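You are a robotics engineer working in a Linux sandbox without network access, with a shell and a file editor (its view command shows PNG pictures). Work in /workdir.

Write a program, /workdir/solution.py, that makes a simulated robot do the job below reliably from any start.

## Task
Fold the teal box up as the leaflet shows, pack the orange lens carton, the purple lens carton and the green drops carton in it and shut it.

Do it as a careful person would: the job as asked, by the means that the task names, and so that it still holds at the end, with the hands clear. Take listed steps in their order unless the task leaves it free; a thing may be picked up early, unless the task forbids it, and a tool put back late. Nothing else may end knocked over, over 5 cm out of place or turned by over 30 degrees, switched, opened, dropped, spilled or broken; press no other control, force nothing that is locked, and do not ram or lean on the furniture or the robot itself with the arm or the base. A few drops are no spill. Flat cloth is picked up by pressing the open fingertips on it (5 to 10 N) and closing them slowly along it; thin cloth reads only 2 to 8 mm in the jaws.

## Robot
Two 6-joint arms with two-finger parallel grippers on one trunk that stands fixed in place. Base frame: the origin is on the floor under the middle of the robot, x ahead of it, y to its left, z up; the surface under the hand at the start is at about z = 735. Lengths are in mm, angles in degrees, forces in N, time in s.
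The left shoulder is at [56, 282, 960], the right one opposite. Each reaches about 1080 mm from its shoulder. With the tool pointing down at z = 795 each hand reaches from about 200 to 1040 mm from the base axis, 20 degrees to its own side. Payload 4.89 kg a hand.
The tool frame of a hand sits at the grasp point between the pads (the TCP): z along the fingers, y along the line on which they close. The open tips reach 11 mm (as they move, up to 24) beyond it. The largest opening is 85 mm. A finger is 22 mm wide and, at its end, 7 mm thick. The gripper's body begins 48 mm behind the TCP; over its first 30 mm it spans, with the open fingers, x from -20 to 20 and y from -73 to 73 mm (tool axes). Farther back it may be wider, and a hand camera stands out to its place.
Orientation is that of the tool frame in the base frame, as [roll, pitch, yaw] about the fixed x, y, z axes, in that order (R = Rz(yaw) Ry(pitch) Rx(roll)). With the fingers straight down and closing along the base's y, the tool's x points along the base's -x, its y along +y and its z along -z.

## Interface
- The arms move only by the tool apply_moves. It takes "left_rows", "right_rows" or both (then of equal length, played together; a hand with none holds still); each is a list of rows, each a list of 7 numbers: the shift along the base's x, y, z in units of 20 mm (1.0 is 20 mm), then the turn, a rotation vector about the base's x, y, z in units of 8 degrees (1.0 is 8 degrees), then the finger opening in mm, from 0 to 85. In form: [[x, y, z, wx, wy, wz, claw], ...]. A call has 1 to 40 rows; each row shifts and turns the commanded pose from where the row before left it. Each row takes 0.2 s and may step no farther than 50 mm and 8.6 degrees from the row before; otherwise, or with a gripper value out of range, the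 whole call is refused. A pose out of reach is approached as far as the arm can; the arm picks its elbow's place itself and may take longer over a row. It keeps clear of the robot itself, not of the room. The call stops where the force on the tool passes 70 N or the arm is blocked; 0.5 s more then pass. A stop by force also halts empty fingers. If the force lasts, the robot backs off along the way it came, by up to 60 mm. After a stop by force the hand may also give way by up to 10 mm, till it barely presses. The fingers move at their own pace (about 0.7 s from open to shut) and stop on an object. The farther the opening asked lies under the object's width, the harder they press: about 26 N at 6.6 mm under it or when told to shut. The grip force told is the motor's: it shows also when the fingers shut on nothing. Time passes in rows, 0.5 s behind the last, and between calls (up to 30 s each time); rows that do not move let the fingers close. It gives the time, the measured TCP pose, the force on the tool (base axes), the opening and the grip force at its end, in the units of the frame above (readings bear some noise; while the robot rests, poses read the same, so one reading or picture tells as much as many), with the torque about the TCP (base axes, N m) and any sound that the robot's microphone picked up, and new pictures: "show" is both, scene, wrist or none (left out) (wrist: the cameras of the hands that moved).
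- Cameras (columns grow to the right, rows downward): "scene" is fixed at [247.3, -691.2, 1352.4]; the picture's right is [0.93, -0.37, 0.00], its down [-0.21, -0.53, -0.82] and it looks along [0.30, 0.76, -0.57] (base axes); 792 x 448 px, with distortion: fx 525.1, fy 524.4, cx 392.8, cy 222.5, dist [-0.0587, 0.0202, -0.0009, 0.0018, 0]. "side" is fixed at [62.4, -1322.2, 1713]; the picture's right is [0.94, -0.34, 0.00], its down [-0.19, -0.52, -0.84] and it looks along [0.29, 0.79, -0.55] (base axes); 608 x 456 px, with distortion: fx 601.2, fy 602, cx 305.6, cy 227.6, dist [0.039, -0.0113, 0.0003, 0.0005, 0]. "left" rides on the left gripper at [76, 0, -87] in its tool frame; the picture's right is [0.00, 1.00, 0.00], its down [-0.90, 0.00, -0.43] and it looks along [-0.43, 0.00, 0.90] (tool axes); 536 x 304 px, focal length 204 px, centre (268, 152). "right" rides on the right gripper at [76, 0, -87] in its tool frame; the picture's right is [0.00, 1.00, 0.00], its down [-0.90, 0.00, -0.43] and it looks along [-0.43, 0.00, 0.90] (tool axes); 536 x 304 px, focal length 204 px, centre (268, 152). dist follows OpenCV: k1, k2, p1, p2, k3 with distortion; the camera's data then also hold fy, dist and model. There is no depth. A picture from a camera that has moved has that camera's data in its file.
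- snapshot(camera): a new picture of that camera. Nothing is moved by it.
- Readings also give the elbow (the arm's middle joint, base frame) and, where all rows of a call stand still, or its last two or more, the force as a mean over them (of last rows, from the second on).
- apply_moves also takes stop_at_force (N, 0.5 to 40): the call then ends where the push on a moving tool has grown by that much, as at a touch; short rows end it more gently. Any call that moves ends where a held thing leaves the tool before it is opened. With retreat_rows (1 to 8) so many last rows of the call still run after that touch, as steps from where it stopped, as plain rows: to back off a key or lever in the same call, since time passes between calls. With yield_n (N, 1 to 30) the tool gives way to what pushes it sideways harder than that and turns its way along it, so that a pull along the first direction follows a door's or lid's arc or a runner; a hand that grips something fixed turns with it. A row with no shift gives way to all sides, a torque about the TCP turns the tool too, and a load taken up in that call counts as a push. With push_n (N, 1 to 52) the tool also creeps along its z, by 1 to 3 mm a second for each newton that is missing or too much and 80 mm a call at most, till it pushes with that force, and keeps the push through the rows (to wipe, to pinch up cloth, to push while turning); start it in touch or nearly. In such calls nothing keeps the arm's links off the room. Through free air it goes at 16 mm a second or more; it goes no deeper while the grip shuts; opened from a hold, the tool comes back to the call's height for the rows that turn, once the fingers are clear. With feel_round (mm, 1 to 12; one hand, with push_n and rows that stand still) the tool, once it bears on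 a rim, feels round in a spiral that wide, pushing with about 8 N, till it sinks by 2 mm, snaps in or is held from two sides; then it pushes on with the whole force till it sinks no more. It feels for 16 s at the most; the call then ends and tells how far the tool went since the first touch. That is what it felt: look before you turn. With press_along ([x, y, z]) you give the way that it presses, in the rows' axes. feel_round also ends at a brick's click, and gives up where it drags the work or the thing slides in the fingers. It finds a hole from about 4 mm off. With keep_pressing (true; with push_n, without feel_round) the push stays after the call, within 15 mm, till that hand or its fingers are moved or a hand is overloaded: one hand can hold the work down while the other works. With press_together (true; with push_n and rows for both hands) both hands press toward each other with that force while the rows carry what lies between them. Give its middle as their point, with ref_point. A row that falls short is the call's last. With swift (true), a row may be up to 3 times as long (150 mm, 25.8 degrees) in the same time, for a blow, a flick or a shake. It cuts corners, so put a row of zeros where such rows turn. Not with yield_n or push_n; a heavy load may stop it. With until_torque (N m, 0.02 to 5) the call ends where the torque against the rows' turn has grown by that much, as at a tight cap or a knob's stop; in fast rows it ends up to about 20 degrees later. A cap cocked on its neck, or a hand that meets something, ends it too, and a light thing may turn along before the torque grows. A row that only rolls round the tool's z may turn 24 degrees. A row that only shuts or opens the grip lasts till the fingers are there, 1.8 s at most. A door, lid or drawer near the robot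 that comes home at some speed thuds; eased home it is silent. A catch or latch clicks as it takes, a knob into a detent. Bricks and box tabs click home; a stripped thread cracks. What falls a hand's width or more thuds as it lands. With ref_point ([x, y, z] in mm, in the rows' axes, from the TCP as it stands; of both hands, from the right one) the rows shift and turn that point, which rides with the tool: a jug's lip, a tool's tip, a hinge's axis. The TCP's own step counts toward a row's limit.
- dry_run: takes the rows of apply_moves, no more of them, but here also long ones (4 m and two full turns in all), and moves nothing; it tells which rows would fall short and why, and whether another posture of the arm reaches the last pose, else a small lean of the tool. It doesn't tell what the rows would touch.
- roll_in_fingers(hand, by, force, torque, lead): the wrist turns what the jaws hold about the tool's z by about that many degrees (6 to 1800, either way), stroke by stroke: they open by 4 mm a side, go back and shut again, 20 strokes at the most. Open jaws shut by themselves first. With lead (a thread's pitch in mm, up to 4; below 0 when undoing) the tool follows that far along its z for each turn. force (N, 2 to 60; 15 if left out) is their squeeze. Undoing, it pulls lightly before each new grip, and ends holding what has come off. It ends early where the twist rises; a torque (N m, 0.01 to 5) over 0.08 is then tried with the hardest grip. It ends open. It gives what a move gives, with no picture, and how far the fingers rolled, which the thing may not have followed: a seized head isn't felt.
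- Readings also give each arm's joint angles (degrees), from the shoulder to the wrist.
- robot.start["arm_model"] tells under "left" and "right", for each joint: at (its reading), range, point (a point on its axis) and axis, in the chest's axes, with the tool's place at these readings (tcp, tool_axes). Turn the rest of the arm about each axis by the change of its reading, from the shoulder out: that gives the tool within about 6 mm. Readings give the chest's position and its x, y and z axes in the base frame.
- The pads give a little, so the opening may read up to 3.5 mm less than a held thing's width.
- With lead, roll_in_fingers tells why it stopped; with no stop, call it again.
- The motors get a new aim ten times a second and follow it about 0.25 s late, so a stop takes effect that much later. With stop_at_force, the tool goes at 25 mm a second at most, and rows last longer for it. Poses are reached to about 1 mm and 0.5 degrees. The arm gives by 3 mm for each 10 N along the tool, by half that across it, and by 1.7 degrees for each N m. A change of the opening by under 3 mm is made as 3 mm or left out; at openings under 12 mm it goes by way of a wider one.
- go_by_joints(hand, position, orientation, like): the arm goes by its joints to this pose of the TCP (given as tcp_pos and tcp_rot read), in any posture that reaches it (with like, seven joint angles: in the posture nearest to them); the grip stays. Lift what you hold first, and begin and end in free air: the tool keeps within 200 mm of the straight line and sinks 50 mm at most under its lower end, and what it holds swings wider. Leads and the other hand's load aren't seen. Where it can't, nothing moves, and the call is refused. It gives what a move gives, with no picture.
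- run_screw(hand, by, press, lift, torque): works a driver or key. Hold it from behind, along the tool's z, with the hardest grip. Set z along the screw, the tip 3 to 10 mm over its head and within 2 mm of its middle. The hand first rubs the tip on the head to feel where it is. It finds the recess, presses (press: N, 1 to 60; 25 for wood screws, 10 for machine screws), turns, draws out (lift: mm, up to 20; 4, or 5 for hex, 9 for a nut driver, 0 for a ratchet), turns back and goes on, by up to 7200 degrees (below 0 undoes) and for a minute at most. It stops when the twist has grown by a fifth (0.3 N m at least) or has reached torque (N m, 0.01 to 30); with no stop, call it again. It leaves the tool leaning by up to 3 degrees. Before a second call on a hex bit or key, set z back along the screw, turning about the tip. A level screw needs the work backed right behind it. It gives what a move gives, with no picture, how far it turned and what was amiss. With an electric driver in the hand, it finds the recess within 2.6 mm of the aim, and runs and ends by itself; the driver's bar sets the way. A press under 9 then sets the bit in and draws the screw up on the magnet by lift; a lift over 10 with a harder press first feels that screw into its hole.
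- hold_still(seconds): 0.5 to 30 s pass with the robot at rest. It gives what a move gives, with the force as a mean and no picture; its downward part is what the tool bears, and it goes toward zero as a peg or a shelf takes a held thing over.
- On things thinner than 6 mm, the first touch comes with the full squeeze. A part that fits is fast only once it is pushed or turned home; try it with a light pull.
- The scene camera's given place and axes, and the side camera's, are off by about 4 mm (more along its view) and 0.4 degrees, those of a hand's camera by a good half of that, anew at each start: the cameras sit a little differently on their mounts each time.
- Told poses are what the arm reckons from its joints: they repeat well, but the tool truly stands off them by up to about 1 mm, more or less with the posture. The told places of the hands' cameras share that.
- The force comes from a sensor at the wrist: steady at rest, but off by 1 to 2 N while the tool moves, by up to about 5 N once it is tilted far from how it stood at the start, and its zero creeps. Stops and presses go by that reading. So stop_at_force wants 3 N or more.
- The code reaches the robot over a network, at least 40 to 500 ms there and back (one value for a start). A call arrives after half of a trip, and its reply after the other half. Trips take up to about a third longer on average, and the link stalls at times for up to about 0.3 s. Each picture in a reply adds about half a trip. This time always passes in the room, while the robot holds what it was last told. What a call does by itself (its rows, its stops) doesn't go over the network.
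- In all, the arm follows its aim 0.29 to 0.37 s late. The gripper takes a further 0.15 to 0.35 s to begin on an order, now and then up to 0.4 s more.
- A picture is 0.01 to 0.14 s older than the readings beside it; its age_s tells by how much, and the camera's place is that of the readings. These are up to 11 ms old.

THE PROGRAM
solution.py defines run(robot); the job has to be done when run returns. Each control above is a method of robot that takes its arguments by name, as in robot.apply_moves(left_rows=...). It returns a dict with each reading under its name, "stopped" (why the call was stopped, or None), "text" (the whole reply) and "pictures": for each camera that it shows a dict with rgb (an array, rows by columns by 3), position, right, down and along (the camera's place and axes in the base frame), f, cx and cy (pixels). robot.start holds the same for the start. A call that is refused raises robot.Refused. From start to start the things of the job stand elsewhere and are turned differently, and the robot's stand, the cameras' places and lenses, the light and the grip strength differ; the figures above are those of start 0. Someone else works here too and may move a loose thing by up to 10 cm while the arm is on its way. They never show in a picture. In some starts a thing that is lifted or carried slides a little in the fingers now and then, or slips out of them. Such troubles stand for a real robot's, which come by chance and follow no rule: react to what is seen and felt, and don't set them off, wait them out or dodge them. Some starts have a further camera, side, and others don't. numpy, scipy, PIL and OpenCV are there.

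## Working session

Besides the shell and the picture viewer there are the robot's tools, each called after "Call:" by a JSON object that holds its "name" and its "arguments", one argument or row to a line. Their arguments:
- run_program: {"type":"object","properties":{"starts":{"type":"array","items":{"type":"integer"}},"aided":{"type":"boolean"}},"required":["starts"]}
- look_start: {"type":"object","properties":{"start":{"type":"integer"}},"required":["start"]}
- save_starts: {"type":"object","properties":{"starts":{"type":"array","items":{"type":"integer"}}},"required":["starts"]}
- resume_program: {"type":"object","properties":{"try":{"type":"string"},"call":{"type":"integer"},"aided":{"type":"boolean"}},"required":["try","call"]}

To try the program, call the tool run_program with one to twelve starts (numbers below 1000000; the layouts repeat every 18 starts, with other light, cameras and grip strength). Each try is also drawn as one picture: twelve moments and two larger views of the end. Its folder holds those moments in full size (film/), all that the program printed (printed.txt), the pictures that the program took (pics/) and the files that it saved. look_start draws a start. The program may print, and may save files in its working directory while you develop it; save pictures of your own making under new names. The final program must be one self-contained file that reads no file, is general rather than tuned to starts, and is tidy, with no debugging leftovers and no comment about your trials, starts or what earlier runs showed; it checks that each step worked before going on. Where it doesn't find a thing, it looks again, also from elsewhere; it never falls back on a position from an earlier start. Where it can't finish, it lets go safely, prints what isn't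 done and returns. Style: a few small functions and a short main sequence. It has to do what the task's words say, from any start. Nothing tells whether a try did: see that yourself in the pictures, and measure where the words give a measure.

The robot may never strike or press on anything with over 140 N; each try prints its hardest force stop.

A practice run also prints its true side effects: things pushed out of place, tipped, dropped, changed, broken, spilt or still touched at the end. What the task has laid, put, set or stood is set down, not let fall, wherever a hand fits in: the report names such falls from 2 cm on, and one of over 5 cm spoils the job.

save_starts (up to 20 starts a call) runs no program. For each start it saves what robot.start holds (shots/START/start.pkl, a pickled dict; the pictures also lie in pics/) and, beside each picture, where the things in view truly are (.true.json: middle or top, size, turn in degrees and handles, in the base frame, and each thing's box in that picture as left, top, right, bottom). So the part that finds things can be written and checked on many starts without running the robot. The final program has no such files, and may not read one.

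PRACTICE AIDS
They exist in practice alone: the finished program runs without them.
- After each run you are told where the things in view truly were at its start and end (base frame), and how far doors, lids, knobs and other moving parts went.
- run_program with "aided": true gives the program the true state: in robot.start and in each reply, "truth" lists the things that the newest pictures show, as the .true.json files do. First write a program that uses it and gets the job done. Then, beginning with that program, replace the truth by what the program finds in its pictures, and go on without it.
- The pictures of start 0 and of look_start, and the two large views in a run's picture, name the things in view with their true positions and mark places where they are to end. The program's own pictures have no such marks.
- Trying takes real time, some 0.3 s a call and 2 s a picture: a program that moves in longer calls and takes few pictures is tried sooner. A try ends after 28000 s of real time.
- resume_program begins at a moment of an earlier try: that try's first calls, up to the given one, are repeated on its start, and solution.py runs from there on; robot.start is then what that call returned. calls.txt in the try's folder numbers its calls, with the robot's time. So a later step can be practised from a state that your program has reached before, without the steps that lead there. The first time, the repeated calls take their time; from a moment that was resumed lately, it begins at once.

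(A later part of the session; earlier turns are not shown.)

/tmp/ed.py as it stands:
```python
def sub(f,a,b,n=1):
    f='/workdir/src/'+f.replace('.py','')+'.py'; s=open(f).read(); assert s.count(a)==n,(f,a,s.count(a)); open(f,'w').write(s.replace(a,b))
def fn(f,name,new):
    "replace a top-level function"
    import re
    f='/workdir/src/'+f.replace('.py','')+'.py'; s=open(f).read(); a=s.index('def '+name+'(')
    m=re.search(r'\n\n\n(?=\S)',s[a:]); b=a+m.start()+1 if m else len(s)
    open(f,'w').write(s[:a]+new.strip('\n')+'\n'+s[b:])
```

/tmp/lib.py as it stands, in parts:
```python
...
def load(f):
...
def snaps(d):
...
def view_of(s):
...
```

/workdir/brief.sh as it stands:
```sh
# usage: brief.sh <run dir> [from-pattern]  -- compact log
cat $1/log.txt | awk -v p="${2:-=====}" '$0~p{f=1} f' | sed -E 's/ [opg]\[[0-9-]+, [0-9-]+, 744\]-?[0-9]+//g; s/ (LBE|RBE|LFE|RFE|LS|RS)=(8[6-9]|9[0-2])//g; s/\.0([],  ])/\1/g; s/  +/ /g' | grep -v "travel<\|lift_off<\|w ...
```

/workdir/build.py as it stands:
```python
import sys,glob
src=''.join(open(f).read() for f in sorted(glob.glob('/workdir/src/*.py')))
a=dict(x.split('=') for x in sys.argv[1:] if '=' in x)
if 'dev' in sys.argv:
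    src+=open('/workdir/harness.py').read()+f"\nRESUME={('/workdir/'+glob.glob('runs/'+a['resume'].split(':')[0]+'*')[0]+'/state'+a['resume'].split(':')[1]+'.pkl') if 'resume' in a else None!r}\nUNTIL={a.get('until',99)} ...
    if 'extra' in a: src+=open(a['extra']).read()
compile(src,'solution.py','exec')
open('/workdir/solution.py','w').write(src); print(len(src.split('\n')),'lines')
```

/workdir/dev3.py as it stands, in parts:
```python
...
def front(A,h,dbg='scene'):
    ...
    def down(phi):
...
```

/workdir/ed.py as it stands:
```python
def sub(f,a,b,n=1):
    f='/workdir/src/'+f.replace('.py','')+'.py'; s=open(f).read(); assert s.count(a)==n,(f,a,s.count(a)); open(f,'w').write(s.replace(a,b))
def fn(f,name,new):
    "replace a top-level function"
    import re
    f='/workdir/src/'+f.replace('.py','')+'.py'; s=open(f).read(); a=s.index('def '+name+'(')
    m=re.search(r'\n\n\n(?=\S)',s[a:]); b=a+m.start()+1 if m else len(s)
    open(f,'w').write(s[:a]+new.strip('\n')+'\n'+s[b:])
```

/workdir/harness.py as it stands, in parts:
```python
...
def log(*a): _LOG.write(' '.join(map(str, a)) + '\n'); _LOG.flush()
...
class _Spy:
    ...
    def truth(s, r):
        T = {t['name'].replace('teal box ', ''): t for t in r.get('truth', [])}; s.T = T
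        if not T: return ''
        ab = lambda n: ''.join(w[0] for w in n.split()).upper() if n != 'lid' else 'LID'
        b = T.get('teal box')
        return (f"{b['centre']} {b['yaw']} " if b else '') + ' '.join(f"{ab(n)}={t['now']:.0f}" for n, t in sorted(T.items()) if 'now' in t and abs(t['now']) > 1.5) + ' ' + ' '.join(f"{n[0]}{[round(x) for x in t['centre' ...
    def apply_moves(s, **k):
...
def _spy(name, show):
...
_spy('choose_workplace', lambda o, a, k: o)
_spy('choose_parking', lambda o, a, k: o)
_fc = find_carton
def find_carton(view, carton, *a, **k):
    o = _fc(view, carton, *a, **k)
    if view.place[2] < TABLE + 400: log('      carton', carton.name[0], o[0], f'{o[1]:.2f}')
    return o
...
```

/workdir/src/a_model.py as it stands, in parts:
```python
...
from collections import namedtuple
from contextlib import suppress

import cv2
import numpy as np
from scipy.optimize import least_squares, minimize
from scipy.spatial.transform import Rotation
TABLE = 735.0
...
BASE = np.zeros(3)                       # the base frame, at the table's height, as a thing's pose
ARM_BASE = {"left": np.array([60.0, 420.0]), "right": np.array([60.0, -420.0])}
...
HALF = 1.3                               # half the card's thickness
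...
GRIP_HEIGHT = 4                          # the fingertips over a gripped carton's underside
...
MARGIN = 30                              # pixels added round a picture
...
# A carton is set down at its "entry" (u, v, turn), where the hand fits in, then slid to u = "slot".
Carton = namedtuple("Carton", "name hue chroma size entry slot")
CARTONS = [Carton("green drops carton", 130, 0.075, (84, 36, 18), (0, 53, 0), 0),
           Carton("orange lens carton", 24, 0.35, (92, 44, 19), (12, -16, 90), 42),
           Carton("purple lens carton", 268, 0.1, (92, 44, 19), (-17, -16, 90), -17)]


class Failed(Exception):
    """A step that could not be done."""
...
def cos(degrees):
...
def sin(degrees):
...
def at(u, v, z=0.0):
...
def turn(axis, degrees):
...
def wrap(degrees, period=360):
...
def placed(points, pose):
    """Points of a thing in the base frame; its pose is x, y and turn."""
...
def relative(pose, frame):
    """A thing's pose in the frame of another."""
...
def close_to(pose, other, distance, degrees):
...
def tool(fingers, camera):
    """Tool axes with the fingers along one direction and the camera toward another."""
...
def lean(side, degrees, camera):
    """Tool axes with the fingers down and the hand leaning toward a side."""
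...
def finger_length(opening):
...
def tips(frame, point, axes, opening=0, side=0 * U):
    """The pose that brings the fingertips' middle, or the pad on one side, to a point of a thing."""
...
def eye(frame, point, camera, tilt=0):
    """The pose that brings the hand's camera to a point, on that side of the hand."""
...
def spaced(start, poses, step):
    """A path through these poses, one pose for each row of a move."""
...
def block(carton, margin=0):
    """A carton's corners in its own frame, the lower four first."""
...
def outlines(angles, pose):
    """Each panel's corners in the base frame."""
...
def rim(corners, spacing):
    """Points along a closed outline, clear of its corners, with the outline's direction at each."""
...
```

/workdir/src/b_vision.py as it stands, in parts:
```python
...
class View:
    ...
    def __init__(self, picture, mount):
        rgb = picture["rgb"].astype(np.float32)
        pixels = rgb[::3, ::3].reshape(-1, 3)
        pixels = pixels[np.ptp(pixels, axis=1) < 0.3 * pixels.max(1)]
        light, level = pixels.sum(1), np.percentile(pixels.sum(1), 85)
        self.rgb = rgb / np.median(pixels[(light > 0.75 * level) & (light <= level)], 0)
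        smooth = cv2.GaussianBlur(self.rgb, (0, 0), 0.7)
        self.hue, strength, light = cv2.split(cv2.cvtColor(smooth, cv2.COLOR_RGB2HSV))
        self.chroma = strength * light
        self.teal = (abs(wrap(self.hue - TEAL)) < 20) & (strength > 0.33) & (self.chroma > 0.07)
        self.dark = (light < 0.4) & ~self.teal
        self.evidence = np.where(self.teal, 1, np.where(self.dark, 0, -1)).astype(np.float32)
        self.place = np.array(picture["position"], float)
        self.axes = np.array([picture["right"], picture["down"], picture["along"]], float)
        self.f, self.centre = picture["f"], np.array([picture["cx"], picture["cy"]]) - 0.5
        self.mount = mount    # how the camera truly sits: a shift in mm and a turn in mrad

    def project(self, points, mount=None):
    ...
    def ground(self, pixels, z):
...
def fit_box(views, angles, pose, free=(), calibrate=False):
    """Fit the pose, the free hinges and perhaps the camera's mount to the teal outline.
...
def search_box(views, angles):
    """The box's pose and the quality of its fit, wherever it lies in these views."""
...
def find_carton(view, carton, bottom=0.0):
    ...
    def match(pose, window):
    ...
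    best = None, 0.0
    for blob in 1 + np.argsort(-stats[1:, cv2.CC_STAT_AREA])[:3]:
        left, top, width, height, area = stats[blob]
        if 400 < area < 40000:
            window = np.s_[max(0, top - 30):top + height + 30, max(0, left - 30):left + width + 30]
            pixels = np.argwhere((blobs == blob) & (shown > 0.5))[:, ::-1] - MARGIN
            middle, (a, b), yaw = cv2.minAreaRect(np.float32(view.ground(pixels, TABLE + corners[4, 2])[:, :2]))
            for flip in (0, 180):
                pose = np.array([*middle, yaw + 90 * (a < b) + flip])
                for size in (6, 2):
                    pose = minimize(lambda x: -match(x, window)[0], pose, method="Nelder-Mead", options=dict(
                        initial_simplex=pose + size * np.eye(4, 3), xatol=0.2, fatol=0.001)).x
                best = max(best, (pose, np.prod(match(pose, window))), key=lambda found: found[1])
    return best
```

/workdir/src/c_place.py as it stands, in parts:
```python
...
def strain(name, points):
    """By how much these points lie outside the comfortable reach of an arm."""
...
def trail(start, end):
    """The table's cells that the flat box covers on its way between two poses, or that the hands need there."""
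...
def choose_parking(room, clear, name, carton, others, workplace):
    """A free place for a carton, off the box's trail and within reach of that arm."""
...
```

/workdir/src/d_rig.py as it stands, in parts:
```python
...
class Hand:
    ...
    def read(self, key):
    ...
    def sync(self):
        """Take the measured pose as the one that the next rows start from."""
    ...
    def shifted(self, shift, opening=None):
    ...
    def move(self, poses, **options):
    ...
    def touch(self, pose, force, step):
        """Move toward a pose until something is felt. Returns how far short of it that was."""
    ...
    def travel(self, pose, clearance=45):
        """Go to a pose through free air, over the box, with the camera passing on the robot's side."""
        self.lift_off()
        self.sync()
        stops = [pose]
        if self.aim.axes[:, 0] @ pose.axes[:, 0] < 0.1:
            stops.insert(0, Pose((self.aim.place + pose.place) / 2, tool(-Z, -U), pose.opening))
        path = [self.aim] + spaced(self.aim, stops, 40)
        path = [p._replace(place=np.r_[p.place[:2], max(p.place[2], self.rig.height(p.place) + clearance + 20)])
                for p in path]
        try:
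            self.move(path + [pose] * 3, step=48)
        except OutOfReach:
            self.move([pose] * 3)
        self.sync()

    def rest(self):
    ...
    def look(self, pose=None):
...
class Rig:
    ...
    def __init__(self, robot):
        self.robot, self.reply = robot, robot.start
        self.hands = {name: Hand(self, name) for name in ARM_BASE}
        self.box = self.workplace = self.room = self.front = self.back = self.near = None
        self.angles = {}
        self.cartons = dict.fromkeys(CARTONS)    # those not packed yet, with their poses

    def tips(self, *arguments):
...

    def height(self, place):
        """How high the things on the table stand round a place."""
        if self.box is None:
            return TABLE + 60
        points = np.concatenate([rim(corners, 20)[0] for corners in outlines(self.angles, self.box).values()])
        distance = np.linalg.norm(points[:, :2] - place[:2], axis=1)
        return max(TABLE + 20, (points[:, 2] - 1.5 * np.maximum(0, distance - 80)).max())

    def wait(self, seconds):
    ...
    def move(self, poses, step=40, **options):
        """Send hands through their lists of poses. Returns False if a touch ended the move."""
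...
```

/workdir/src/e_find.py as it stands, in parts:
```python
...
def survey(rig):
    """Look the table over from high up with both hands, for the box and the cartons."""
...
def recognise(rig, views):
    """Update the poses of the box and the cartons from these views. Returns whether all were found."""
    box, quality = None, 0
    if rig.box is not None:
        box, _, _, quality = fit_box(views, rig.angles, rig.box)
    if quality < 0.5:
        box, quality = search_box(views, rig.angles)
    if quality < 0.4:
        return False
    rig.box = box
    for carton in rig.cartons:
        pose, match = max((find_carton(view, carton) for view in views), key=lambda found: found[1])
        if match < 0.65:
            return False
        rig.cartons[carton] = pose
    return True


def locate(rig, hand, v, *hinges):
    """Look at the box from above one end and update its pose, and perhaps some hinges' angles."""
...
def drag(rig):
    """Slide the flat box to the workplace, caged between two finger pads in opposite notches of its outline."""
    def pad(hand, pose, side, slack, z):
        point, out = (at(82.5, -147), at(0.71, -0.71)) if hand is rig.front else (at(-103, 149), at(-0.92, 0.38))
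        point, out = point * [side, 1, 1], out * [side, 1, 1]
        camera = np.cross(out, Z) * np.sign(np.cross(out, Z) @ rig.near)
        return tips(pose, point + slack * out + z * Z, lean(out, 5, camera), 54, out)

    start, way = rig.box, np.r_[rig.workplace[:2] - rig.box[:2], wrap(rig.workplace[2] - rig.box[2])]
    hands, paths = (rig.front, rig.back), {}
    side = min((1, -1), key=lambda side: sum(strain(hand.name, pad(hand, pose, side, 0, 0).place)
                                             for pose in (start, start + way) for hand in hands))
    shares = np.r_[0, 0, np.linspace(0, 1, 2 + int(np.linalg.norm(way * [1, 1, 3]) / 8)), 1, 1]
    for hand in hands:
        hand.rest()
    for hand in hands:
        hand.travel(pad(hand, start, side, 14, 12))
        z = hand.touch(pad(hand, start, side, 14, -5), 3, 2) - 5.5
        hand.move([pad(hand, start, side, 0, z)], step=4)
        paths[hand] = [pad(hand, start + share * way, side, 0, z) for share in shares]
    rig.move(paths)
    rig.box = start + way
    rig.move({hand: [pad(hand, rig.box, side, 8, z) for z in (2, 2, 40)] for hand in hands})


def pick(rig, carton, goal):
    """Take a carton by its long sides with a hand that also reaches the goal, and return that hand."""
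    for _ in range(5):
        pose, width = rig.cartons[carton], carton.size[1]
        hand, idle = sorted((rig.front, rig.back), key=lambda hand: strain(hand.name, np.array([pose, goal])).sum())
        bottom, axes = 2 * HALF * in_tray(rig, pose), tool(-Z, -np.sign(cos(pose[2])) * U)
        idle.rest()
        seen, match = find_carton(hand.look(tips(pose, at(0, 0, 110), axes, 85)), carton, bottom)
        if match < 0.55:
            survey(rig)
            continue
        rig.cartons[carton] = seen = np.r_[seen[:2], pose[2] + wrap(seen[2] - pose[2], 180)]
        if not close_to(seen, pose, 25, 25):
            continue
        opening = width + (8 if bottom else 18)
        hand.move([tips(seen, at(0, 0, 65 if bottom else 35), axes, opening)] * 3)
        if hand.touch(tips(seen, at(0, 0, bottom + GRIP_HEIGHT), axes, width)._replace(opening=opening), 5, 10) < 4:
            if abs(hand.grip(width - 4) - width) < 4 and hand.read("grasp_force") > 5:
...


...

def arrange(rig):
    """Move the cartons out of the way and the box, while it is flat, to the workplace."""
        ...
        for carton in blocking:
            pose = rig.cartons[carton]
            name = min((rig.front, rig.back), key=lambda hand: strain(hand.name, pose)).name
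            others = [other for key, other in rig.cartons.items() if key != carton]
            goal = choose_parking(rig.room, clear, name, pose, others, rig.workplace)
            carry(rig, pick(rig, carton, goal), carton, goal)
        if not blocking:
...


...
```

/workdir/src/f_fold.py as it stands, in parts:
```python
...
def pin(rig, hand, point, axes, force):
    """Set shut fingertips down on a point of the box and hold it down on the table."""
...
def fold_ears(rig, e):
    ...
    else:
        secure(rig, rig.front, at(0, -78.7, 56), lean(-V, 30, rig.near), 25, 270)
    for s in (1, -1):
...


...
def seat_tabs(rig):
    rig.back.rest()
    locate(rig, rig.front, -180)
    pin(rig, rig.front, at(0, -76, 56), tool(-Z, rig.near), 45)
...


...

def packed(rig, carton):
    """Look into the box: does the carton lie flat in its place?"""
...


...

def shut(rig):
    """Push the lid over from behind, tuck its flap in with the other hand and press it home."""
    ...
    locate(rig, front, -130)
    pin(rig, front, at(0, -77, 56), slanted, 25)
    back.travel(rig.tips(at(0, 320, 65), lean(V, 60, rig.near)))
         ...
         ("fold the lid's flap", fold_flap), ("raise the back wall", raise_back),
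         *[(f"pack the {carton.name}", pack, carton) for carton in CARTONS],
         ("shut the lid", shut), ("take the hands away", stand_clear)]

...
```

```bash
cd /workdir; cp -r src /tmp/src047; python3 - <<'E'
exec(open('/workdir/ed.py').read())
sub('a_model','from scipy.optimize','from scipy.ndimage import binary_closing, binary_fill_holes\nfrom scipy.optimize')
sub('b_vision','''        self.evidence = np.where(self.teal, 1, np.where(self.dark, 0, -1)).astype(np.float32)
''','''        enclosed = binary_fill_holes(binary_closing(self.teal, np.ones((5, 5))))
        self.evidence = np.select([self.teal | enclosed, self.dark], [1, 0], -1).astype(np.float32)
''')
sub('b_vision','''                pose = np.array([*middle, yaw + 90 * (a < b) + flip])
''','''                guess = np.array([*middle, yaw + 90 * (a < b) + flip])
                pose = max((guess + turn(Z, guess[2]) @ (v * V) for v in range(-12, 13, 3)),
                           key=lambda x: match(x, window)[0])
''')
sub('e_find','''    box, quality = None, 0
    if rig.box is not None:
        box, _, _, quality = fit_box(views, rig.angles, rig.box)
    if quality < 0.5:
        box, quality = search_box(views, rig.angles)
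    if quality < 0.4:
        return False
''','''    box, quality = None, 0
    if rig.box is not None:
        box, _, _, quality = fit_box(views, rig.angles, rig.box)
    if quality < 0.6:
        box, quality = max((box, quality), search_box(views, rig.angles), key=lambda found: found[1])
    if quality < 0.35:
        return False
''')
sub('f_fold','at(0, -78.7, 56), lean(-V, 30','at(0, -73, 56), lean(-V, 30')
sub('f_fold','pin(rig, front, at(0, -77, 56), slanted, 25)','pin(rig, front, at(0, -73.5, 56), slanted, 25)')
E
cat > /tmp/t6.py <<'E'
exec(open('/tmp/lib.py').read())
cases=[('046_start21',311),('046_start30',220),('046_start35',352),('047_start21',346),('047_start22',336),('047_start31',335),('047_start34',360),('047_start34',68),('047_start34',3),('046_start35',3),('046_start26',206)]
for d,call in cases:
    S=snaps('runs/'+d); i=[s['call'] for s in S].index(call); views=[view_of(s) for s in S[i:i+4]]
    A=pickle.load(open(S[i]['state'],'rb'))['angles']; t=time.time()
    print(d,S[i]['box'],search_box(views,A),round(time.time()-t))
E
python3 /tmp/t6.py 2>&1 | sed 's/array//g; s/np.float64//'
```

```text
046_start21 [417. -21.  -1.] (([418.9, -23. ,  -1.6]), (0.46597633136094674)) 10
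046_start30 [491. -26.  -2.] (([491.5, -23.1,  -1.8]), (0.5530516431924882)) 19
046_start35 [ 725.   93. -179.] (([ 723.8,   90.8, -179.6]), (0.5125838926174496)) 20
047_start21 [412. -46.  -2.] (([ 421.4,  100.1, -183.7]), (0.241635687732342)) 19
047_start22 [ 446. -143.   -1.] (([ 448.8, -145.8,   -1.4]), (0.5799803729146222)) 13
047_start31 [478. -23.  -1.] (([480.9, -16.8,  -0.6]), (0.5767441860465117)) 24
047_start34 [488. -23.   0.] (([490.7, -26. ,   1.5]), (0.4534220532319392)) 17
047_start34 [460.  45.  17.] (([456.5,  43.4,  17.2]), (0.7898193760262726)) 17
047_start34 [455. 111.  35.] (([451.1, 109.3,  34.9]), (0.8385321100917431)) 11
046_start35 [ 743.  220. -174.] (([ 742.8,  217.9, -174. ]), (0.8828828828828829)) 17
046_start26 [443. -61.   1.] (([446. ,   9.8,  -0.7]), (0.2591623036649215)) 17
```

```bash
cd /workdir; ls shots | tr '\n' ' '; python3 - <<'E'
import json,glob
f=glob.glob('shots/2/pics/*scene*.true.json')[0]
T=json.load(open(f)); T=T if isinstance(T,list) else T.get('things',T)
for t in T:
    if 'carton' in str(t.get('name')): print(t)
E
grep -E "=====" runs/047_start24/log.txt | tail -8; bash brief.sh runs/047_start31 'pack the purple' 200 | head -16;  grep -A3 "travel<carry" runs/047_start31/log.txt | grep -B1 -A2 LEFT | cut -c1-200 | head
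```

```text
0 1 10 11 12 13 14 15 16 17 2 3 4 5 6 7 8 9 {'name': 'orange lens carton', 'centre': [559.0, -322.0, 744.0], 'size': [92.0, 44.0, 19.0], 'yaw': 42.0, 'tilt': 0, 'foot_top_z': [735.0, 754.0], 'box': [471, 306, 505, 364]}
{'name': 'purple lens carton', 'centre': [389.0, -286.0, 744.0], 'size': [92.0, 44.0, 19.0], 'yaw': -69.0, 'tilt': 0, 'foot_top_z': [735.0, 754.0], 'box': [349, 345, 420, 403]}
{'name': 'green drops carton', 'centre': [567.0, -116.0, 744.0], 'size': [84.0, 36.0, 18.0], 'yaw': -111.0, 'tilt': 0, 'foot_top_z': [735.0, 753.0], 'box': [393, 239, 427, 281]}
===== 10 fold the lid's flap state 232
===== 11 raise the back wall state 250
===== 12 pack the green drops carton state 268
===== 13 pack the orange lens carton state 286
===== 14 pack the purple lens carton state 306
===== 15 shut the lid state 324
===== 16 take the hands away state 345
===== end 347
===== 14 pack the purple lens carton state 316
319 SNAP right [478, -23, 736] -1 BW=38 FW=90 IW=86 LLW=95 WT=93 o[519, -41, 747]-92 g[479, 30, 747]-1
 fit_box [477.8 -22.5 -1. ] q0.74 1.3s
322 SNAP right [478, -23, 736] -1 FW=90 IW=86 LLW=95 LF=55 RLW=90 WT=93 o[519, -41, 747]-92 g[479, 30, 747]-1
 carton p [ 510.4 -391.1 270.7] 0.92
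323 t861 pick:670 r[ 39.6 -367.3 35. ] F[ 0.3 0.6 -0.4] g62.3 e0.8 
324 t863 touch<pick:671 r[ 39.6 -368.3 7.7] F[ 0.3 0.2 -0.7] g62.3 e0.4 
325 t865 grip<pick:672 r[ 39.5 -368.4 4. ] F[ 0.3 0.4 -0.9] g43.5/12 e0.4 
328 SNAP right [478, -23, 736] -1 BW=38 FW=90 IW=86 LLW=95 WT=93 o[519, -41, 747]-92 g[479, 30, 747]-1
 carton p None 0.00
### Could not pack the purple lens carton: the purple lens carton slipped
333 t885 survey:574 l[-47.6 546.8 354.4] F[-0.7 -0. -0.7] g85.1 e0.4 | r[ -27.9 -502.3 354.4] F[-0.2 0.1 -1.2] g85.1 e0.8 
334 t887 survey:576 l[-44.5 273.4 340.6] F[-0.1 -0.8 0.1] g85.1 e0.5 | r[ -34.9 -229.3 340.5] F[-0.2 -0.5 -1.1] g85.1 e1.2 
335 SNAP left [478, -23, 736] -1 BW=38 FW=90 IW=86 LLW=95 LF=55 RLW=90 WT=93 o[519, -41, 747]-92 g[479, 30, 747]-1
336 SNAP right [478, -23, 736] -1 BW=38 FW=90 IW=86 LLW=95 LF=55 RLW=90 WT=93 o[519, -41, 747]-92 g[479, 30, 747]-1
337 t890 survey:576 l[193.7 277.4 352.4] F[-0.3 -0.2 0.2] g85.1 e0.8 | r[ 203.1 -225.2 351.9] F[ 0.1 0.3 -0.9] g85.1 e1.2 
--
326 t867 travel<carry:682 r[  27.4 -291.2   35.8] F[-0.3  0.3 -1.5] g40.5 e281.5 LEFT
327 t872 travel<carry:682 r[-17.1 -16.6  75. ] F[ 0.1 -0.3 -1.3] g40.5 e0.7 
328 SNAP right [478.0, -23.0, 736.0] -1.0 BW=38 FW=90 IW=86 LBE=89 LFE=90 LLW=95 LS=90 RBE=88 RFE=90 RS=90 WT=93 o[519, -41, 747]-92 p[506, -363, 744]-75 g[479, 30, 747]-1
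```

```bash
cd /workdir; python3 - <<'E'
exec(open('/workdir/ed.py').read())
sub('a_model','from contextlib import suppress\n','from contextlib import suppress\nfrom itertools import dropwhile, product\n')
sub('a_model','''Carton = namedtuple("Carton", "name hue chroma size entry slot")
CARTONS = [Carton("green drops carton", 130, 0.075, (84, 36, 18), (0, 53, 0), 0),
           Carton("orange lens carton", 24, 0.35, (92, 44, 19), (12, -16, 90), 42),
           Carton("purple lens carton", 268, 0.1, (92, 44, 19), (-17, -16, 90), -17)]
''','''# Its corners have to stay above "least" (u, v), clear of the lid's tabs and of the cartons to come.
Carton = namedtuple("Carton", "name hue chroma size entry slot least")
CARTONS = [Carton("green drops carton", 130, 0.075, (84, 36, 18), (0, 53, 0), 0, (-72, 29)),
           Carton("orange lens carton", 24, 0.35, (92, 44, 19), (12, -16, 90), 42, (13, -72)),
           Carton("purple lens carton", 268, 0.1, (92, 44, 19), (-17, -16, 90), -17, (-72, -72))]
''')
fn('b_vision','find_carton','''
class Patch:
    """A patch of a carton's colour in a view."""

    def __init__(self, view, shown, blob):
        self.view, self.pixels = view, np.argwhere(blob & (shown > 0.5))[:, ::-1]
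        low, high = self.pixels.min(0), self.pixels.max(0) + 2 * MARGIN
        self.origin, window = low - MARGIN, np.s_[low[1]:high[1], low[0]:high[0]]
        self.shown = np.pad(shown, MARGIN)[window]
        self.unhidden = np.pad(~view.dark | (shown > 0.5), MARGIN)[window]

    def match(self, corners):
        """How well a carton with these corners and a white label fits the patch, and what share of it shows."""
        top, shapes = corners[4:], [(corners, 255)]
        if (self.view.place - top[0]) @ (top[0] - corners[0]) > 0:
            shapes.append((np.concatenate([top[:2] + share * (top[3] - top[0]) for share in (0.08, 0.38)]), 0))
        drawn = np.zeros(4 * np.array(self.shown.shape), np.uint8)
        for points, value in shapes:
            pixels = 4 * (self.view.project(points) - self.origin + 0.5) - 0.5
            cv2.fillConvexPoly(drawn, cv2.convexHull(np.rint(16 * pixels).astype(np.int32)), value, shift=4)
        drawn = cv2.resize(drawn, self.shown.shape[::-1], interpolation=cv2.INTER_AREA) / 255
        visible = (drawn * self.unhidden).sum()
        return 2 * (drawn * self.shown).sum() / (visible + self.shown.sum()), visible / (drawn.sum() + 1)


def find_patches(view, carton):
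    """The largest patches of a carton's colour in a view."""
    shown = np.clip(view.chroma / carton.chroma - 0.5, 0, 1) * (abs(wrap(view.hue - carton.hue)) < 22)
    shown = cv2.morphologyEx(shown.astype(np.float32), cv2.MORPH_CLOSE, np.ones((3, 3)))
    _, blobs, stats, _ = cv2.connectedComponentsWithStats(cv2.dilate(np.uint8(shown > 0.5), np.ones((9, 9))))
    areas = stats[:, cv2.CC_STAT_AREA]
    return [Patch(view, shown, blobs == k) for k in 1 + np.argsort(-areas[1:])[:3] if 400 < areas[k] < 40000]


def climb(rating, x, sizes):
    """From x, the nearest peak of a rating, sought in steps of these sizes."""
    for size in sizes:
        x = minimize(lambda x: -rating(x), x, method="Nelder-Mead", options=dict(
            initial_simplex=x + size * np.eye(len(x) + 1, len(x)), xatol=size / 10, fatol=0.001)).x
    return x


def find_carton(view, carton, bottom=0.0):
    """The pose of a carton that lies flat, and how well that matches the view, from 0 to 1."""
    corners, best = block(carton) + bottom * Z, (None, 0.0)
    for patch, flip in product(find_patches(view, carton), (0, 180)):
        def rating(pose):
            return patch.match(placed(corners, pose))[0]

        middle, (a, b), yaw = cv2.minAreaRect(np.float32(view.ground(patch.pixels, TABLE + corners[4, 2])[:, :2]))
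        guess = np.array([*middle, yaw + 90 * (a < b) + flip])
        pose = climb(rating, max((guess + turn(Z, guess[2]) @ (v * V) for v in range(-12, 13, 3)), key=rating), (6, 2))
        best = max(best, (pose, np.prod(patch.match(placed(corners, pose)))), key=lambda found: found[1])
    return best


def find_tilted(views, carton):
    """A carton's middle and axes, however it lies, from close views of it."""
    patches = [patch for view in views for patch in find_patches(view, carton)[:1]]
    if len(patches) < len(views):
        raise Failed(f"the {carton.name} was not where it had been seen")
    corners = block(carton) - carton.size[2] / 2 * Z

    def rating(x):
        points = x[:3] + corners @ turn(x[3:], 1).T
        return np.mean([patch.match(points)[0] for patch in patches]) + 0.01 * min(0, points[:, 2].min() - TABLE)

    sights = [np.array([p.view.ground(p.pixels, TABLE + z).mean(0) for p in patches]) for z in range(10, 130, 4)]
    middle = min(sights, key=lambda points: points.std(0).sum()).mean(0)
    turns = Rotation.from_euler("xyz", list(product(range(0, 360, 45), range(-80, 81, 20), range(0, 360, 20))), True)
    guesses = sorted((np.r_[middle, spin] for spin in turns.as_rotvec(degrees=True)), key=rating)[-8:]
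    x = climb(rating, max((climb(rating, guess, [12]) for guess in guesses), key=rating), (6, 3))
    return x[:3], turn(x[3:], 1)
''')
sub('d_rig','''        path = [self.aim] + spaced(self.aim, stops, 40)
        path = [p._replace(place=np.r_[p.place[:2], max(p.place[2], self.rig.height(p.place) + clearance + 20)])
                for p in path]
''','''        path = [self.rig.above(stop, clearance + 20) for stop in [self.aim, *spaced(self.aim, stops, 40)]]
''')
sub('d_rig','''    def height(self, place):
        """How high the things on the table stand round a place."""
        if self.box is None:
            return TABLE + 60
        points = np.concatenate([rim(corners, 20)[0] for corners in outlines(self.angles, self.box).values()])
        distance = np.linalg.norm(points[:, :2] - place[:2], axis=1)
        return max(TABLE + 20, (points[:, 2] - 1.5 * np.maximum(0, distance - 80)).max())
''','''    def rims(self, spacing):
        """Points along all edges of the box."""
        return np.concatenate([rim(corners, spacing)[0] for corners in outlines(self.angles, self.box).values()])

    def above(self, pose, clearance):
        """The pose, raised if need be over what stands on the table round it."""
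        height = TABLE + 60
        if self.box is not None:
            points = self.rims(20)
            distance = np.linalg.norm(points[:, :2] - pose.place[:2], axis=1)
            height = max(TABLE + 20, (points[:, 2] - 1.5 * np.maximum(0, distance - 80)).max())
        return pose._replace(place=np.r_[pose.place[:2], max(pose.place[2], height + clearance)])
''')
sub('d_rig','''        self.cartons = dict.fromkeys(CARTONS)    # those not packed yet, with their poses
''','''        self.cartons = dict.fromkeys(CARTONS)    # their poses, until all are packed
        self.astray = set()                      # cartons that have fallen or can't be gripped as they lie
''')
sub('e_find','''    for carton in rig.cartons:
        pose, match = max((find_carton(view, carton) for view in views), key=lambda found: found[1])
        if match < 0.65:
            return False
        rig.cartons[carton] = pose
    return True
''','''    for carton, last in rig.cartons.items():
        pose, match = max((find_carton(view, carton) for view in views), key=lambda found: found[1])
        if match > (0.4 if carton in rig.astray else 0.65):
            rig.cartons[carton] = pose
        elif last is None or not in_tray(rig, last):
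            return False
    return True


def in_tray(rig, pose):
    return bool((abs(relative(pose, rig.box)[:2]) < 77).all())
''')
sub('e_find','''        hand.travel(pad(hand, start, side, 14, 12))
        z = hand.touch(pad(hand, start, side, 14, -5), 3, 2) - 5.5
''','''        hand.travel(pad(hand, start, side, 14, 7))
        z = max(hand.touch(pad(hand, start, side, 14, -5), 3, 1) - 5.5, -0.8)
''')
sub('e_find','''    rig.move(paths)
    rig.box = start + way
    rig.move({hand: [pad(hand, rig.box, side, 8, z) for z in (2, 2, 40)] for hand in hands})
''','''    rig.move(paths, stop_at_force=15)
    rig.move({hand: [hand.shifted(z * Z, 66) for z in (0, 0, 0, 0, 40)] for hand in hands})
    rig.box = start + way
''')
s=open('src/e_find.py').read()
a=s.index('def pick('); b=s.index('def arrange(')
s=s[:a]+'''def free_hand(rig, *poses):
    """The hand that reaches these poses best; the other one gets out of its way."""
    hand, idle = sorted((rig.front, rig.back), key=lambda hand: strain(hand.name, np.array(poses)).sum())
    idle.rest()
    return hand


def parking(rig, carton):
    """A free place for a carton, out of the box's way."""
    pose, others = rig.cartons[carton], [other for key, other in rig.cartons.items() if key != carton]
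    name = min((rig.front, rig.back), key=lambda hand: strain(hand.name, pose)).name
    return choose_parking(rig.room, trail(rig.box, rig.workplace), name, pose, others, rig.workplace)


def pick(rig, carton, goal):
    """Take a carton by its long sides with a hand that also reaches the goal, and return that hand."""
    for _ in range(5):
        if carton in rig.astray:
            retrieve(rig, carton)
        pose, width = rig.cartons[carton], carton.size[1]
        hand, axes = free_hand(rig, pose, goal), tool(-Z, -np.sign(cos(pose[2])) * U)
        seen, match = find_carton(hand.look(rig.above(tips(pose, at(0, 0, 110), axes, 85), 30)), carton)
        if match < 0.55:
            survey(rig)
            continue
        rig.cartons[carton] = seen = np.r_[seen[:2], pose[2] + wrap(seen[2] - pose[2], 180)]
        if not close_to(seen, pose, 25, 25):
            continue
        grip = tips(seen, at(0, 0, GRIP_HEIGHT), axes, width)._replace(opening=width + 18)
        if clearance(rig, carton, grip) < 0:
            rig.astray.add(carton)
            continue
        hand.move([grip._replace(place=grip.place + 30 * Z)] * 3)
        if hand.touch(grip, 5, 10) < 4:
            if abs(hand.grip(width - 4) - width) < 4 and hand.read("grasp_force") > 5:
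                return hand
            hand.grip(grip.opening)
    rig.astray.add(carton)
    raise Failed(f"the {carton.name} could not be gripped")


def carry(rig, hand, carton, goal, bottom=0.0):
    """Carry the held carton, low over whatever is on the way, and set it down."""
    width, top = carton.size[1], 75 if bottom else 35
    axes = tool(-Z, -np.sign(cos(goal[2] + 10 * np.sign(ARM_BASE[hand.name][1]))) * U)
    rig.astray.add(carton)
    hand.travel(tips(goal, at(0, 0, top), axes, width - 4), clearance=18)
    held, match = find_carton(hand.look(), carton, top - GRIP_HEIGHT)
    if hand.read("grasp_force") > 5:
        slid = relative(held, goal)[0] if match > 0.55 else 0
        hand.move([tips(goal, at(-slid, 0, top), axes, width - 4)])
        hand.touch(tips(goal, at(-slid, 0, bottom + GRIP_HEIGHT - 1), axes, width - 4), 4, 5)
    rig.cartons[carton] = goal
    if hand.read("grasp_force") < 5:
        raise Failed(f"the {carton.name} slipped")
    hand.grip(width + 5)
    hand.move([hand.shifted(70 * Z)], step=15)
    rig.astray.remove(carton)


def clearance(rig, carton, grip):
    """By how much a hand that comes down to grip a carton misses the box and the other cartons."""
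    others = [rim(placed(block(other)[4:], pose), 5)[0] for other, pose in rig.cartons.items() if other != carton]
    x, y, z = ((np.concatenate([rig.rims(5), *others]) - grip.place) @ grip.axes).T
    behind = finger_length(grip.opening) - z
    return np.max([abs(x) - np.interp(behind, (30, 46), (11, 20)), -10 * behind,
                   abs(y) - grip.opening / 2 - np.interp(behind, (30, 46), (8, 31))], 0).min()


def choose_grip(rig, carton, middle, axes):
    """The best grip from above on a carton that lies any way, and the carton's width in that grip."""
    options = []
    for k, shift in product((1, 2), range(-30, 31, 10)):
        across, width = axes[:, k], carton.size[k]
        point = middle + shift * axes[:, 0] - TABLE * Z
        if abs(across[2]) < 0.75 and (shift == 0 or abs(axes[2, 0]) < 0.8):
            camera = np.cross(across, Z)
            hold = tool(np.cross(across, camera) / np.linalg.norm(camera), -np.sign(camera[0]) * camera)
            depth = min(6, point[2] - 4 - abs(across[2]) * (width / 2 + 12))
            grip = tips(BASE, point + depth * hold[:, 2], hold, width)._replace(opening=width + 10)
            cost = 20 * abs(across[2]) + 0.1 * abs(shift) - min(clearance(rig, carton, grip), 6)
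            options.append((cost, grip, width))
    return min(options, key=lambda option: option[0])[1:]


def set_aside(rig, hand, carton, grip, width):
    """Grip a carton as it lies and lay it on a free place, leaning over if it is held on edge."""
    hand.travel(rig.above(grip._replace(place=grip.place - 60 * grip.axes[:, 2]), 30))
    hand.move([grip._replace(place=grip.place - 40 * grip.axes[:, 2])])
    hand.touch(grip, 5, 5)
    hand.grip(width - 6)
    if hand.read("grasp_force") < 5:
        hand.grip(grip.opening)
        return False
    on_edge, goal = hand.read("opening") < 27, parking(rig, carton)
    axes = lean(U, 45 * on_edge, V if hand.name == "left" else -V)
    hand.move([hand.shifted(70 * Z)], step=15)
    hand.travel(tips(goal, at(0, 0, 70), axes, width - 6))
    hand.touch(tips(goal, at(0, 0, 14 if on_edge else 4), axes, width - 6), 12, 5)
    hand.grip(width + 12)
    hand.move([hand.shifted(-70 * hand.aim.axes[:, 2])], step=15)
    rig.cartons[carton] = goal
    return True


def nudge(rig, hand, carton, middle):
    """Set shut fingertips on a carton and draw it toward the open, inside the box or away from it."""
    way = middle - placed(0 * U, rig.box)
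    if in_tray(rig, rig.cartons[carton]):
        way = placed(at(*carton.entry[:2]) / 2, rig.box) - middle
    way = min(35 / np.hypot(*way[:2]), 1) * way * [1, 1, 0]
    hand.travel(tips(BASE, at(*middle[:2], 100), tool(-Z, -U)))
    hand.touch(tips(BASE, at(*middle[:2], 8), tool(-Z, -U)), 4, 5)
    hand.move([hand.aim] * 4 + [hand.shifted(way)] * 3, step=2.5, push_n=6)
    hand.sync()


def retrieve(rig, carton):
    """Bring a carton that is astray to lie flat on a free part of the table."""
    for _ in range(8):
        place = rig.cartons[carton]
        hand = free_hand(rig, place)
        spots = [at(*place[:2], 220) + 55 * at(cos(a), sin(a)) for a in (180, 60, -60)]
        middle, axes = find_tilted([hand.look(rig.above(eye(BASE, spot, -U), 70)) for spot in spots], carton)
        rig.cartons[carton] = place = np.r_[middle[:2], np.degrees(np.arctan2(axes[1, 0], axes[0, 0]))]
        grip, width = choose_grip(rig, carton, middle, axes)
        gap = clearance(rig, carton, tips(place, at(0, 0, GRIP_HEIGHT), tool(-Z, U), carton.size[1] + 18))
        if abs(axes[2, 2]) > 0.95 and middle[2] < TABLE + 18 and gap > 5 and not in_tray(rig, place):
            rig.astray.remove(carton)
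            return
        if clearance(rig, carton, grip) < -2 or not set_aside(rig, hand, carton, grip, width):
            nudge(rig, hand, carton, middle)
        locate(rig, free_hand(rig, placed(-130 * V, rig.box)), -130)
    raise Failed(f"the {carton.name} could not be laid flat")


'''+s[b:]
open('src/e_find.py','w').write(s)
sub('e_find','''            pose = rig.cartons[carton]
            name = min((rig.front, rig.back), key=lambda hand: strain(hand.name, pose)).name
            others = [other for key, other in rig.cartons.items() if key != carton]
            goal = choose_parking(rig.room, clear, name, pose, others, rig.workplace)
''','''            goal = parking(rig, carton)
''')
sub('e_find','locate(rig, free_hand(rig, placed(-130 * V, rig.box)), -130)','rig.back.rest()\n        locate(rig, rig.front, -130)')
s=open('src/f_fold.py').read()
a=s.index('def packed('); b=s.index('def shut(')
s=s[:a]+'''def still_to_pack(rig):
    """Look into the box. Returns the cartons from the first one on that doesn't lie flat in its place."""
    def packed(carton):
        pose, match = find_carton(view, carton, 2 * HALF)
        if match < 0.55 or not in_tray(rig, pose):
            return False
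        rig.cartons[carton] = pose
        corners = placed(block(carton), relative(pose, rig.box))[:, :2]
        return (corners > carton.least).all() and (corners < (72, 82)).all()

    rig.back.rest()
    locate(rig, rig.front, -130)
    view = rig.front.look(eye(rig.box, at(0, -30, 230), -V, 12))
    return list(dropwhile(packed, CARTONS))


def put_in(rig, carton):
    u, v, yaw = carton.entry
    goal = np.r_[placed(at(u, v), rig.box)[:2], rig.box[2] + yaw]
    hand = pick(rig, carton, goal)
    carry(rig, hand, carton, goal, 2 * HALF)
    if carton.slot != u:
        start, end = (x - carton.size[1] / 2 - 11 for x in (u - 8, carton.slot))
        stops = (start, 10), (end, 10), (end - 4, 10), (end - 4, 70)
        hand.travel(rig.tips(at(start, v, 40), tool(-Z, -V)))
        hand.move([rig.tips(at(x, v, z), tool(-Z, -V)) for x, z in stops], step=6)


def pack(rig):
    """Put the cartons in one by one. One that has fallen or is out of its place is taken out first."""
    for _ in range(12):
        for carton in list(rig.astray):
            retrieve(rig, carton)
        waiting = still_to_pack(rig)
        if not waiting:
            rig.cartons.clear()
            return
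        rig.astray.update([carton for carton in waiting if in_tray(rig, rig.cartons[carton])][-1:])
        if not rig.astray:
            put_in(rig, waiting[0])
    raise Failed("they do not lie in their places")


'''+s[b:]
open('src/f_fold.py','w').write(s)
sub('f_fold','''         *[(f"pack the {carton.name}", pack, carton) for carton in CARTONS],
         ("shut the lid", shut), ("take the hands away", stand_clear)]''','''         ("pack the cartons", pack), ("shut the lid", shut), ("take the hands away", stand_clear)]''')
E
cat mock.py; grep -n "height(" src/*.py
```

```text
"""Kinematic stand-in that only serves to catch Python errors."""
import sys,os,runpy,numpy as np,cv2
from scipy.spatial.transform import Rotation as Rot
os.makedirs('/tmp/mock',exist_ok=True); os.chdir('/tmp/mock')
G={'__name__':'sol'}; exec(compile(open('/workdir/solution.py').read(),'solution.py','exec'),G)
if 'RESUME' in G: G['RESUME']=None; G['UNTIL']=99
class Fake:
    class Refused(Exception): pass
    def __init__(s,box):
        R=G['tool'](-G['Z'],G['U']*-1.0)
        s.P={'left':[np.array([561,271,980.]),R,85.],'right':[np.array([707,-315,1002.]),R,85.]};s.t=0;s.f={'left':0,'right':0}
        s.box=np.array(box,float);s.ang={};s.c={c:np.array(p,float) for c,p in zip(G['CARTONS'],[(567,-116,-111),(559,-322,42),(389,-286,-69)])}
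        s.b={c:0 for c in s.c};s.start=s.reply();s.maxrow=0
    def reply(s,why=None):
        r={'t':s.t,'stopped':why,'text':'','pictures':{}}
        for h,(p,R,g) in s.P.items(): r.update({h+'_tcp_pos':list(p),h+'_tcp_rot':list(Rot.from_matrix(R).as_euler('xyz',degrees=True)),h+'_opening':g,h+'_wrist_force':[0,0,0],h+'_moment':[0,0,0],h+'_grasp_force':s.f[h]})
        return r
    def frames(s):
        f=sys._getframe();d={}
        while f: d.setdefault(f.f_code.co_name,f.f_locals);f=f.f_back
        return d
    def apply_moves(s,**k):
        F=s.frames();why=None;n=0
        for h in s.P:
            rows=k.get(h+'_rows',[]);assert len(rows)<=40;n=max(n,len(rows))
            for r in rows:
                r=np.array(r);assert np.linalg.norm(r[:3])*20<=50 and np.linalg.norm(r[3:6])*8<=8.6 and 0<=r[6]<=85,r
                s.P[h]=[s.P[h][0]+r[:3]*20,Rot.from_rotvec(r[3:6]*8,degrees=True).as_matrix()@s.P[h][1],r[6]]
            if rows:
                if 'stop_at_force' in k and ('pin' in F or 'lift_edge' in F or 'drag' in F): s.P[h][0]=s.P[h][0]+[0,0,6];why='in row 1 as much as was asked'
                if ('swing_ear' in F or 'raise_back' in F) and s.P[h][2]==0: s.P[h][2]=2.7
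                held=('pick' in F or 'carry' in F) and s.P[h][2]<(F.get('pick') or F['carry'])['carton'].size[1]
                s.f[h]=20*held
                if held: s.P[h][2]+=3
                if 'carry' in F and held: c=F['carry']['carton'];s.c[c]=F['carry']['goal'].copy();s.b[c]=max(F['carry']['bottom'],s.P[h][0][2]-735-27)
        if 'drag' in F: s.box=F['drag']['rig'].workplace+[2,1,.5]
        if 'fold_over' in F: s.ang[F['fold_over']['name']]=57 if F['fold_over']['name']=='flap' else 93
        if 'swing_ear' in F: s.ang['ear',F['swing_ear']['s'],F['swing_ear']['e']]=89
        if 'lift_front' in F and 'lift_edge' in F: s.ang['front']=38
        if 'roll_front' in F: s.ang.update(front=90,top=90,inner=90)
        if 'raise_back' in F and 'start' in F['raise_back'] and 'secure' not in F: s.ang['back']=40
        if 'pack' in F and 'end' in F['pack']: c=F['pack']['carton'];s.c[c][:2]=G['placed'](np.array([c.slot,c.entry[1],0.]),s.box)[:2]
        if 'shut' in F and 'gaps' in F['shut']: s.ang.update(back=89,lid=91,flap=88)
        s.t+=.2*n+.8;return s.reply(why)
    def hold_still(s,seconds): s.t+=seconds;return s.reply()
    def snapshot(s,camera):
        if camera=='scene': return s.reply()
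        p,R,_=s.P[camera];pic=dict(position=p+R@[76,0,-87],right=R@[0,1,0],down=R@[-.903,0,-.43],along=R@[-.43,0,.903],f=204.,cx=268.,cy=152.)
        A=np.array([pic['right'],pic['down'],pic['along']]);im=np.full((304*3,536*3,3),170,np.uint8)
        def fill(P,col):
            l=(P-pic['position'])@A.T;px=(204*l[:,:2]/np.maximum(l[:,2:],10)+[268,152])*3-.5
            cv2.fillConvexPoly(im,cv2.convexHull(np.rint(px).astype(np.int32)),col) if len(P)==8 and col!=(30,110,104) else cv2.fillPoly(im,[np.rint(px).astype(np.int32)],col)
        for c in G['outlines'](s.ang,s.box).values(): fill(c,(30,110,104))
        if s.ang.get('lid',0)<50:
            for (c,q),col in zip(s.c.items(),[(40,130,55),(220,110,40),(110,60,170)]): fill(G['placed'](G['block'](c)+[0,0,s.b[c]],q),col)
        pic['rgb']=cv2.resize(im,(536,304),interpolation=cv2.INTER_AREA);r=s.reply();r['pictures']={camera:pic};s.t+=.5;return r
f=Fake((452,145,20));G['run'](f);print('t',f.t)
```

```bash
cd /workdir; sed -i "s/if 'pack' in F and 'end' in F\['pack'\]: c=F\['pack'\]\['carton'\]/if 'put_in' in F and 'end' in F['put_in']: c=F['put_in']['carton']/" mock.py
python3 - <<'E'
s=open('harness.py').read()
s=s.replace("""{t['yaw']:.0f}" for n, t in T.items() if 'carton' in n""","""{t['yaw']:.0f}{'^%d' % t['tilt'] if t.get('tilt') else ''}" for n, t in T.items() if 'carton' in n""")
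s=s.replace("_spy('choose_parking'","_spy('find_tilted', lambda o, a, k: f'{o[0]} yaw {np.degrees(np.arctan2(o[1][1,0],o[1][0,0])):.0f} tilt {np.degrees(np.arccos(o[1][2,2])):.0f} pitch {np.degrees(np.arcsin(o[1][2,0])):.0f}')\n_spy('choose_grip', lambda o, a, k: f'{o[0].place} fingers {100*o[0].axes[:,2]} w{o[1]} clear {clearance(a[0],a[1],o[0]):.1f}')\n_spy('still_to_pack', lambda o, a, k: [c.name[0] for c in o])\n_spy('choose_parking'")
s=s.replace("if view.place[2] < TABLE + 400:","if view.place[2] < TABLE + 400 and o[0] is not None:")
open('harness.py','w').write(s)
E
cat > /tmp/t7.py <<'E'
exec(open('/tmp/lib.py').read())
for d in sorted(glob.glob('runs/047_*')):
    S=snaps(d); s=[s for s in S if s['step']==14 and s['who']=='look' or s['step']==14 and s['who']=='packed'][-1]; v=view_of(s)
    box=pickle.load(open(s['state'],'rb'))['box']; out=[]; t=time.time()
    for c in CARTONS:
        p,m=find_carton(v,c,2.6); C=placed(block(c),relative(p,box))[:,:2]
        out+=[c.name[0],(p[:2]-s['cartons'][c.name[0]][:2]),f'{m:.2f}',np.r_[C.min(0)-c.least,[72,82]-C.max(0)].min().round(1)]
    print(d[-2:],*out,round(time.time()-t,1))
E
python3 /tmp/t7.py; python3 build.py dev; python3 mock.py 2>&1 | tail
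```

```text
21 g [-0.7  0.9] 0.78 7.2 o [-1.1 -0.2] 0.76 5.9 p [-1.2  0.9] 0.92 10.6 1.1
22 g [-1.3 -1.3] 0.71 4.9 o [ 0.  -0.4] 0.87 5.4 p [-0.7  0.2] 0.91 10.2 0.8
23 g [-1.7  0.7] 0.79 5.7 o [-0.8  0.2] 0.89 6.2 p [-1.6  0.5] 0.90 9.5 1.2
24 g [0.5 1.5] 0.78 6.5 o [-0.1  1.3] 0.81 5.9 p [-0.2  1.1] 0.91 9.8 0.7
26 g [0.2 1. ] 0.82 6.7 o [1.5 0.5] 0.88 4.5 p [0.8 0.2] 0.91 7.5 1.5
27 g [-1.7  0.3] 0.77 5.7 o [-1.8 -1. ] 0.75 5.8 p [-2.  -1.3] 0.90 8.7 0.9
28 g [-0.4  2.6] 0.77 7.6 o [-0.1  1.8] 0.88 5.8 p [-0.7  2.2] 0.90 9.3 1.0
29 g [-0.3  2.4] 0.74 7.2 o [-0.2  2.1] 0.79 5.9 p [0.1 1.6] 0.89 8.6 0.9
31 g [-2.3  1.9] 0.83 6.1 o [-1.4  1.6] 0.89 5.0 p [-1.3  1.7] 0.90 10.9 0.9
32 g [-1.4  0. ] 0.82 5.8 o [-1.1  0.7] 0.68 5.4 p [-1.   0.2] 0.93 11.1 1.5
34 g [-2.   0.4] 0.76 7.3 o [-0. -1.] 0.90 4.0 p [-1.1 -0.5] 0.87 10.4 1.1
1303 lines
done
t 814.1999999999994
```

```bash
cd /workdir; cat > dev.py <<'E'

DROPS = {'g': [(0, -100, 90), (0, -90, 0), (10, -64, 0)], 'o': [(0, -55, 90), (52, -15, 90)], 'p': [(20, -10, 80)]}
_carry = carry
def carry(rig, hand, carton, goal, bottom=0.0):
    if bottom and DROPS[carton.name[0]]:
        u, v, yaw = DROPS[carton.name[0]].pop(0); log('### DROP', carton.name, u, v, yaw)
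        spot = np.r_[placed(at(u, v), rig.box)[:2], rig.box[2] + yaw]
        axes = tool(-Z, -np.sign(cos(spot[2] + 10 * np.sign(ARM_BASE[hand.name][1]))) * U)
        hand.travel(tips(spot, at(0, 0, 75), axes, carton.size[1] - 4), clearance=18)
        hand.grip(carton.size[1] + 6); hand.move([hand.shifted(40 * Z)])
    _carry(rig, hand, carton, goal, bottom)
_attempt = attempt
def attempt(rig, *step):
    return _attempt(rig, *step) or (any(DROPS.values()) and (survey(rig) or True) and _attempt(rig, *step))
WATCH = ('nudge', 'set_aside')
E
python3 build.py dev until=13 resume=047_start24:268 extra=dev.py; sed -n 266,270p runs/047_start24/calls.txt | cut -c1-100
```

```text
1318 lines
266 710.5 s apply_moves
267 712.9 s apply_moves
268 713.0 s snapshot
269 716.2 s apply_moves
270 717.9 s apply_moves
```

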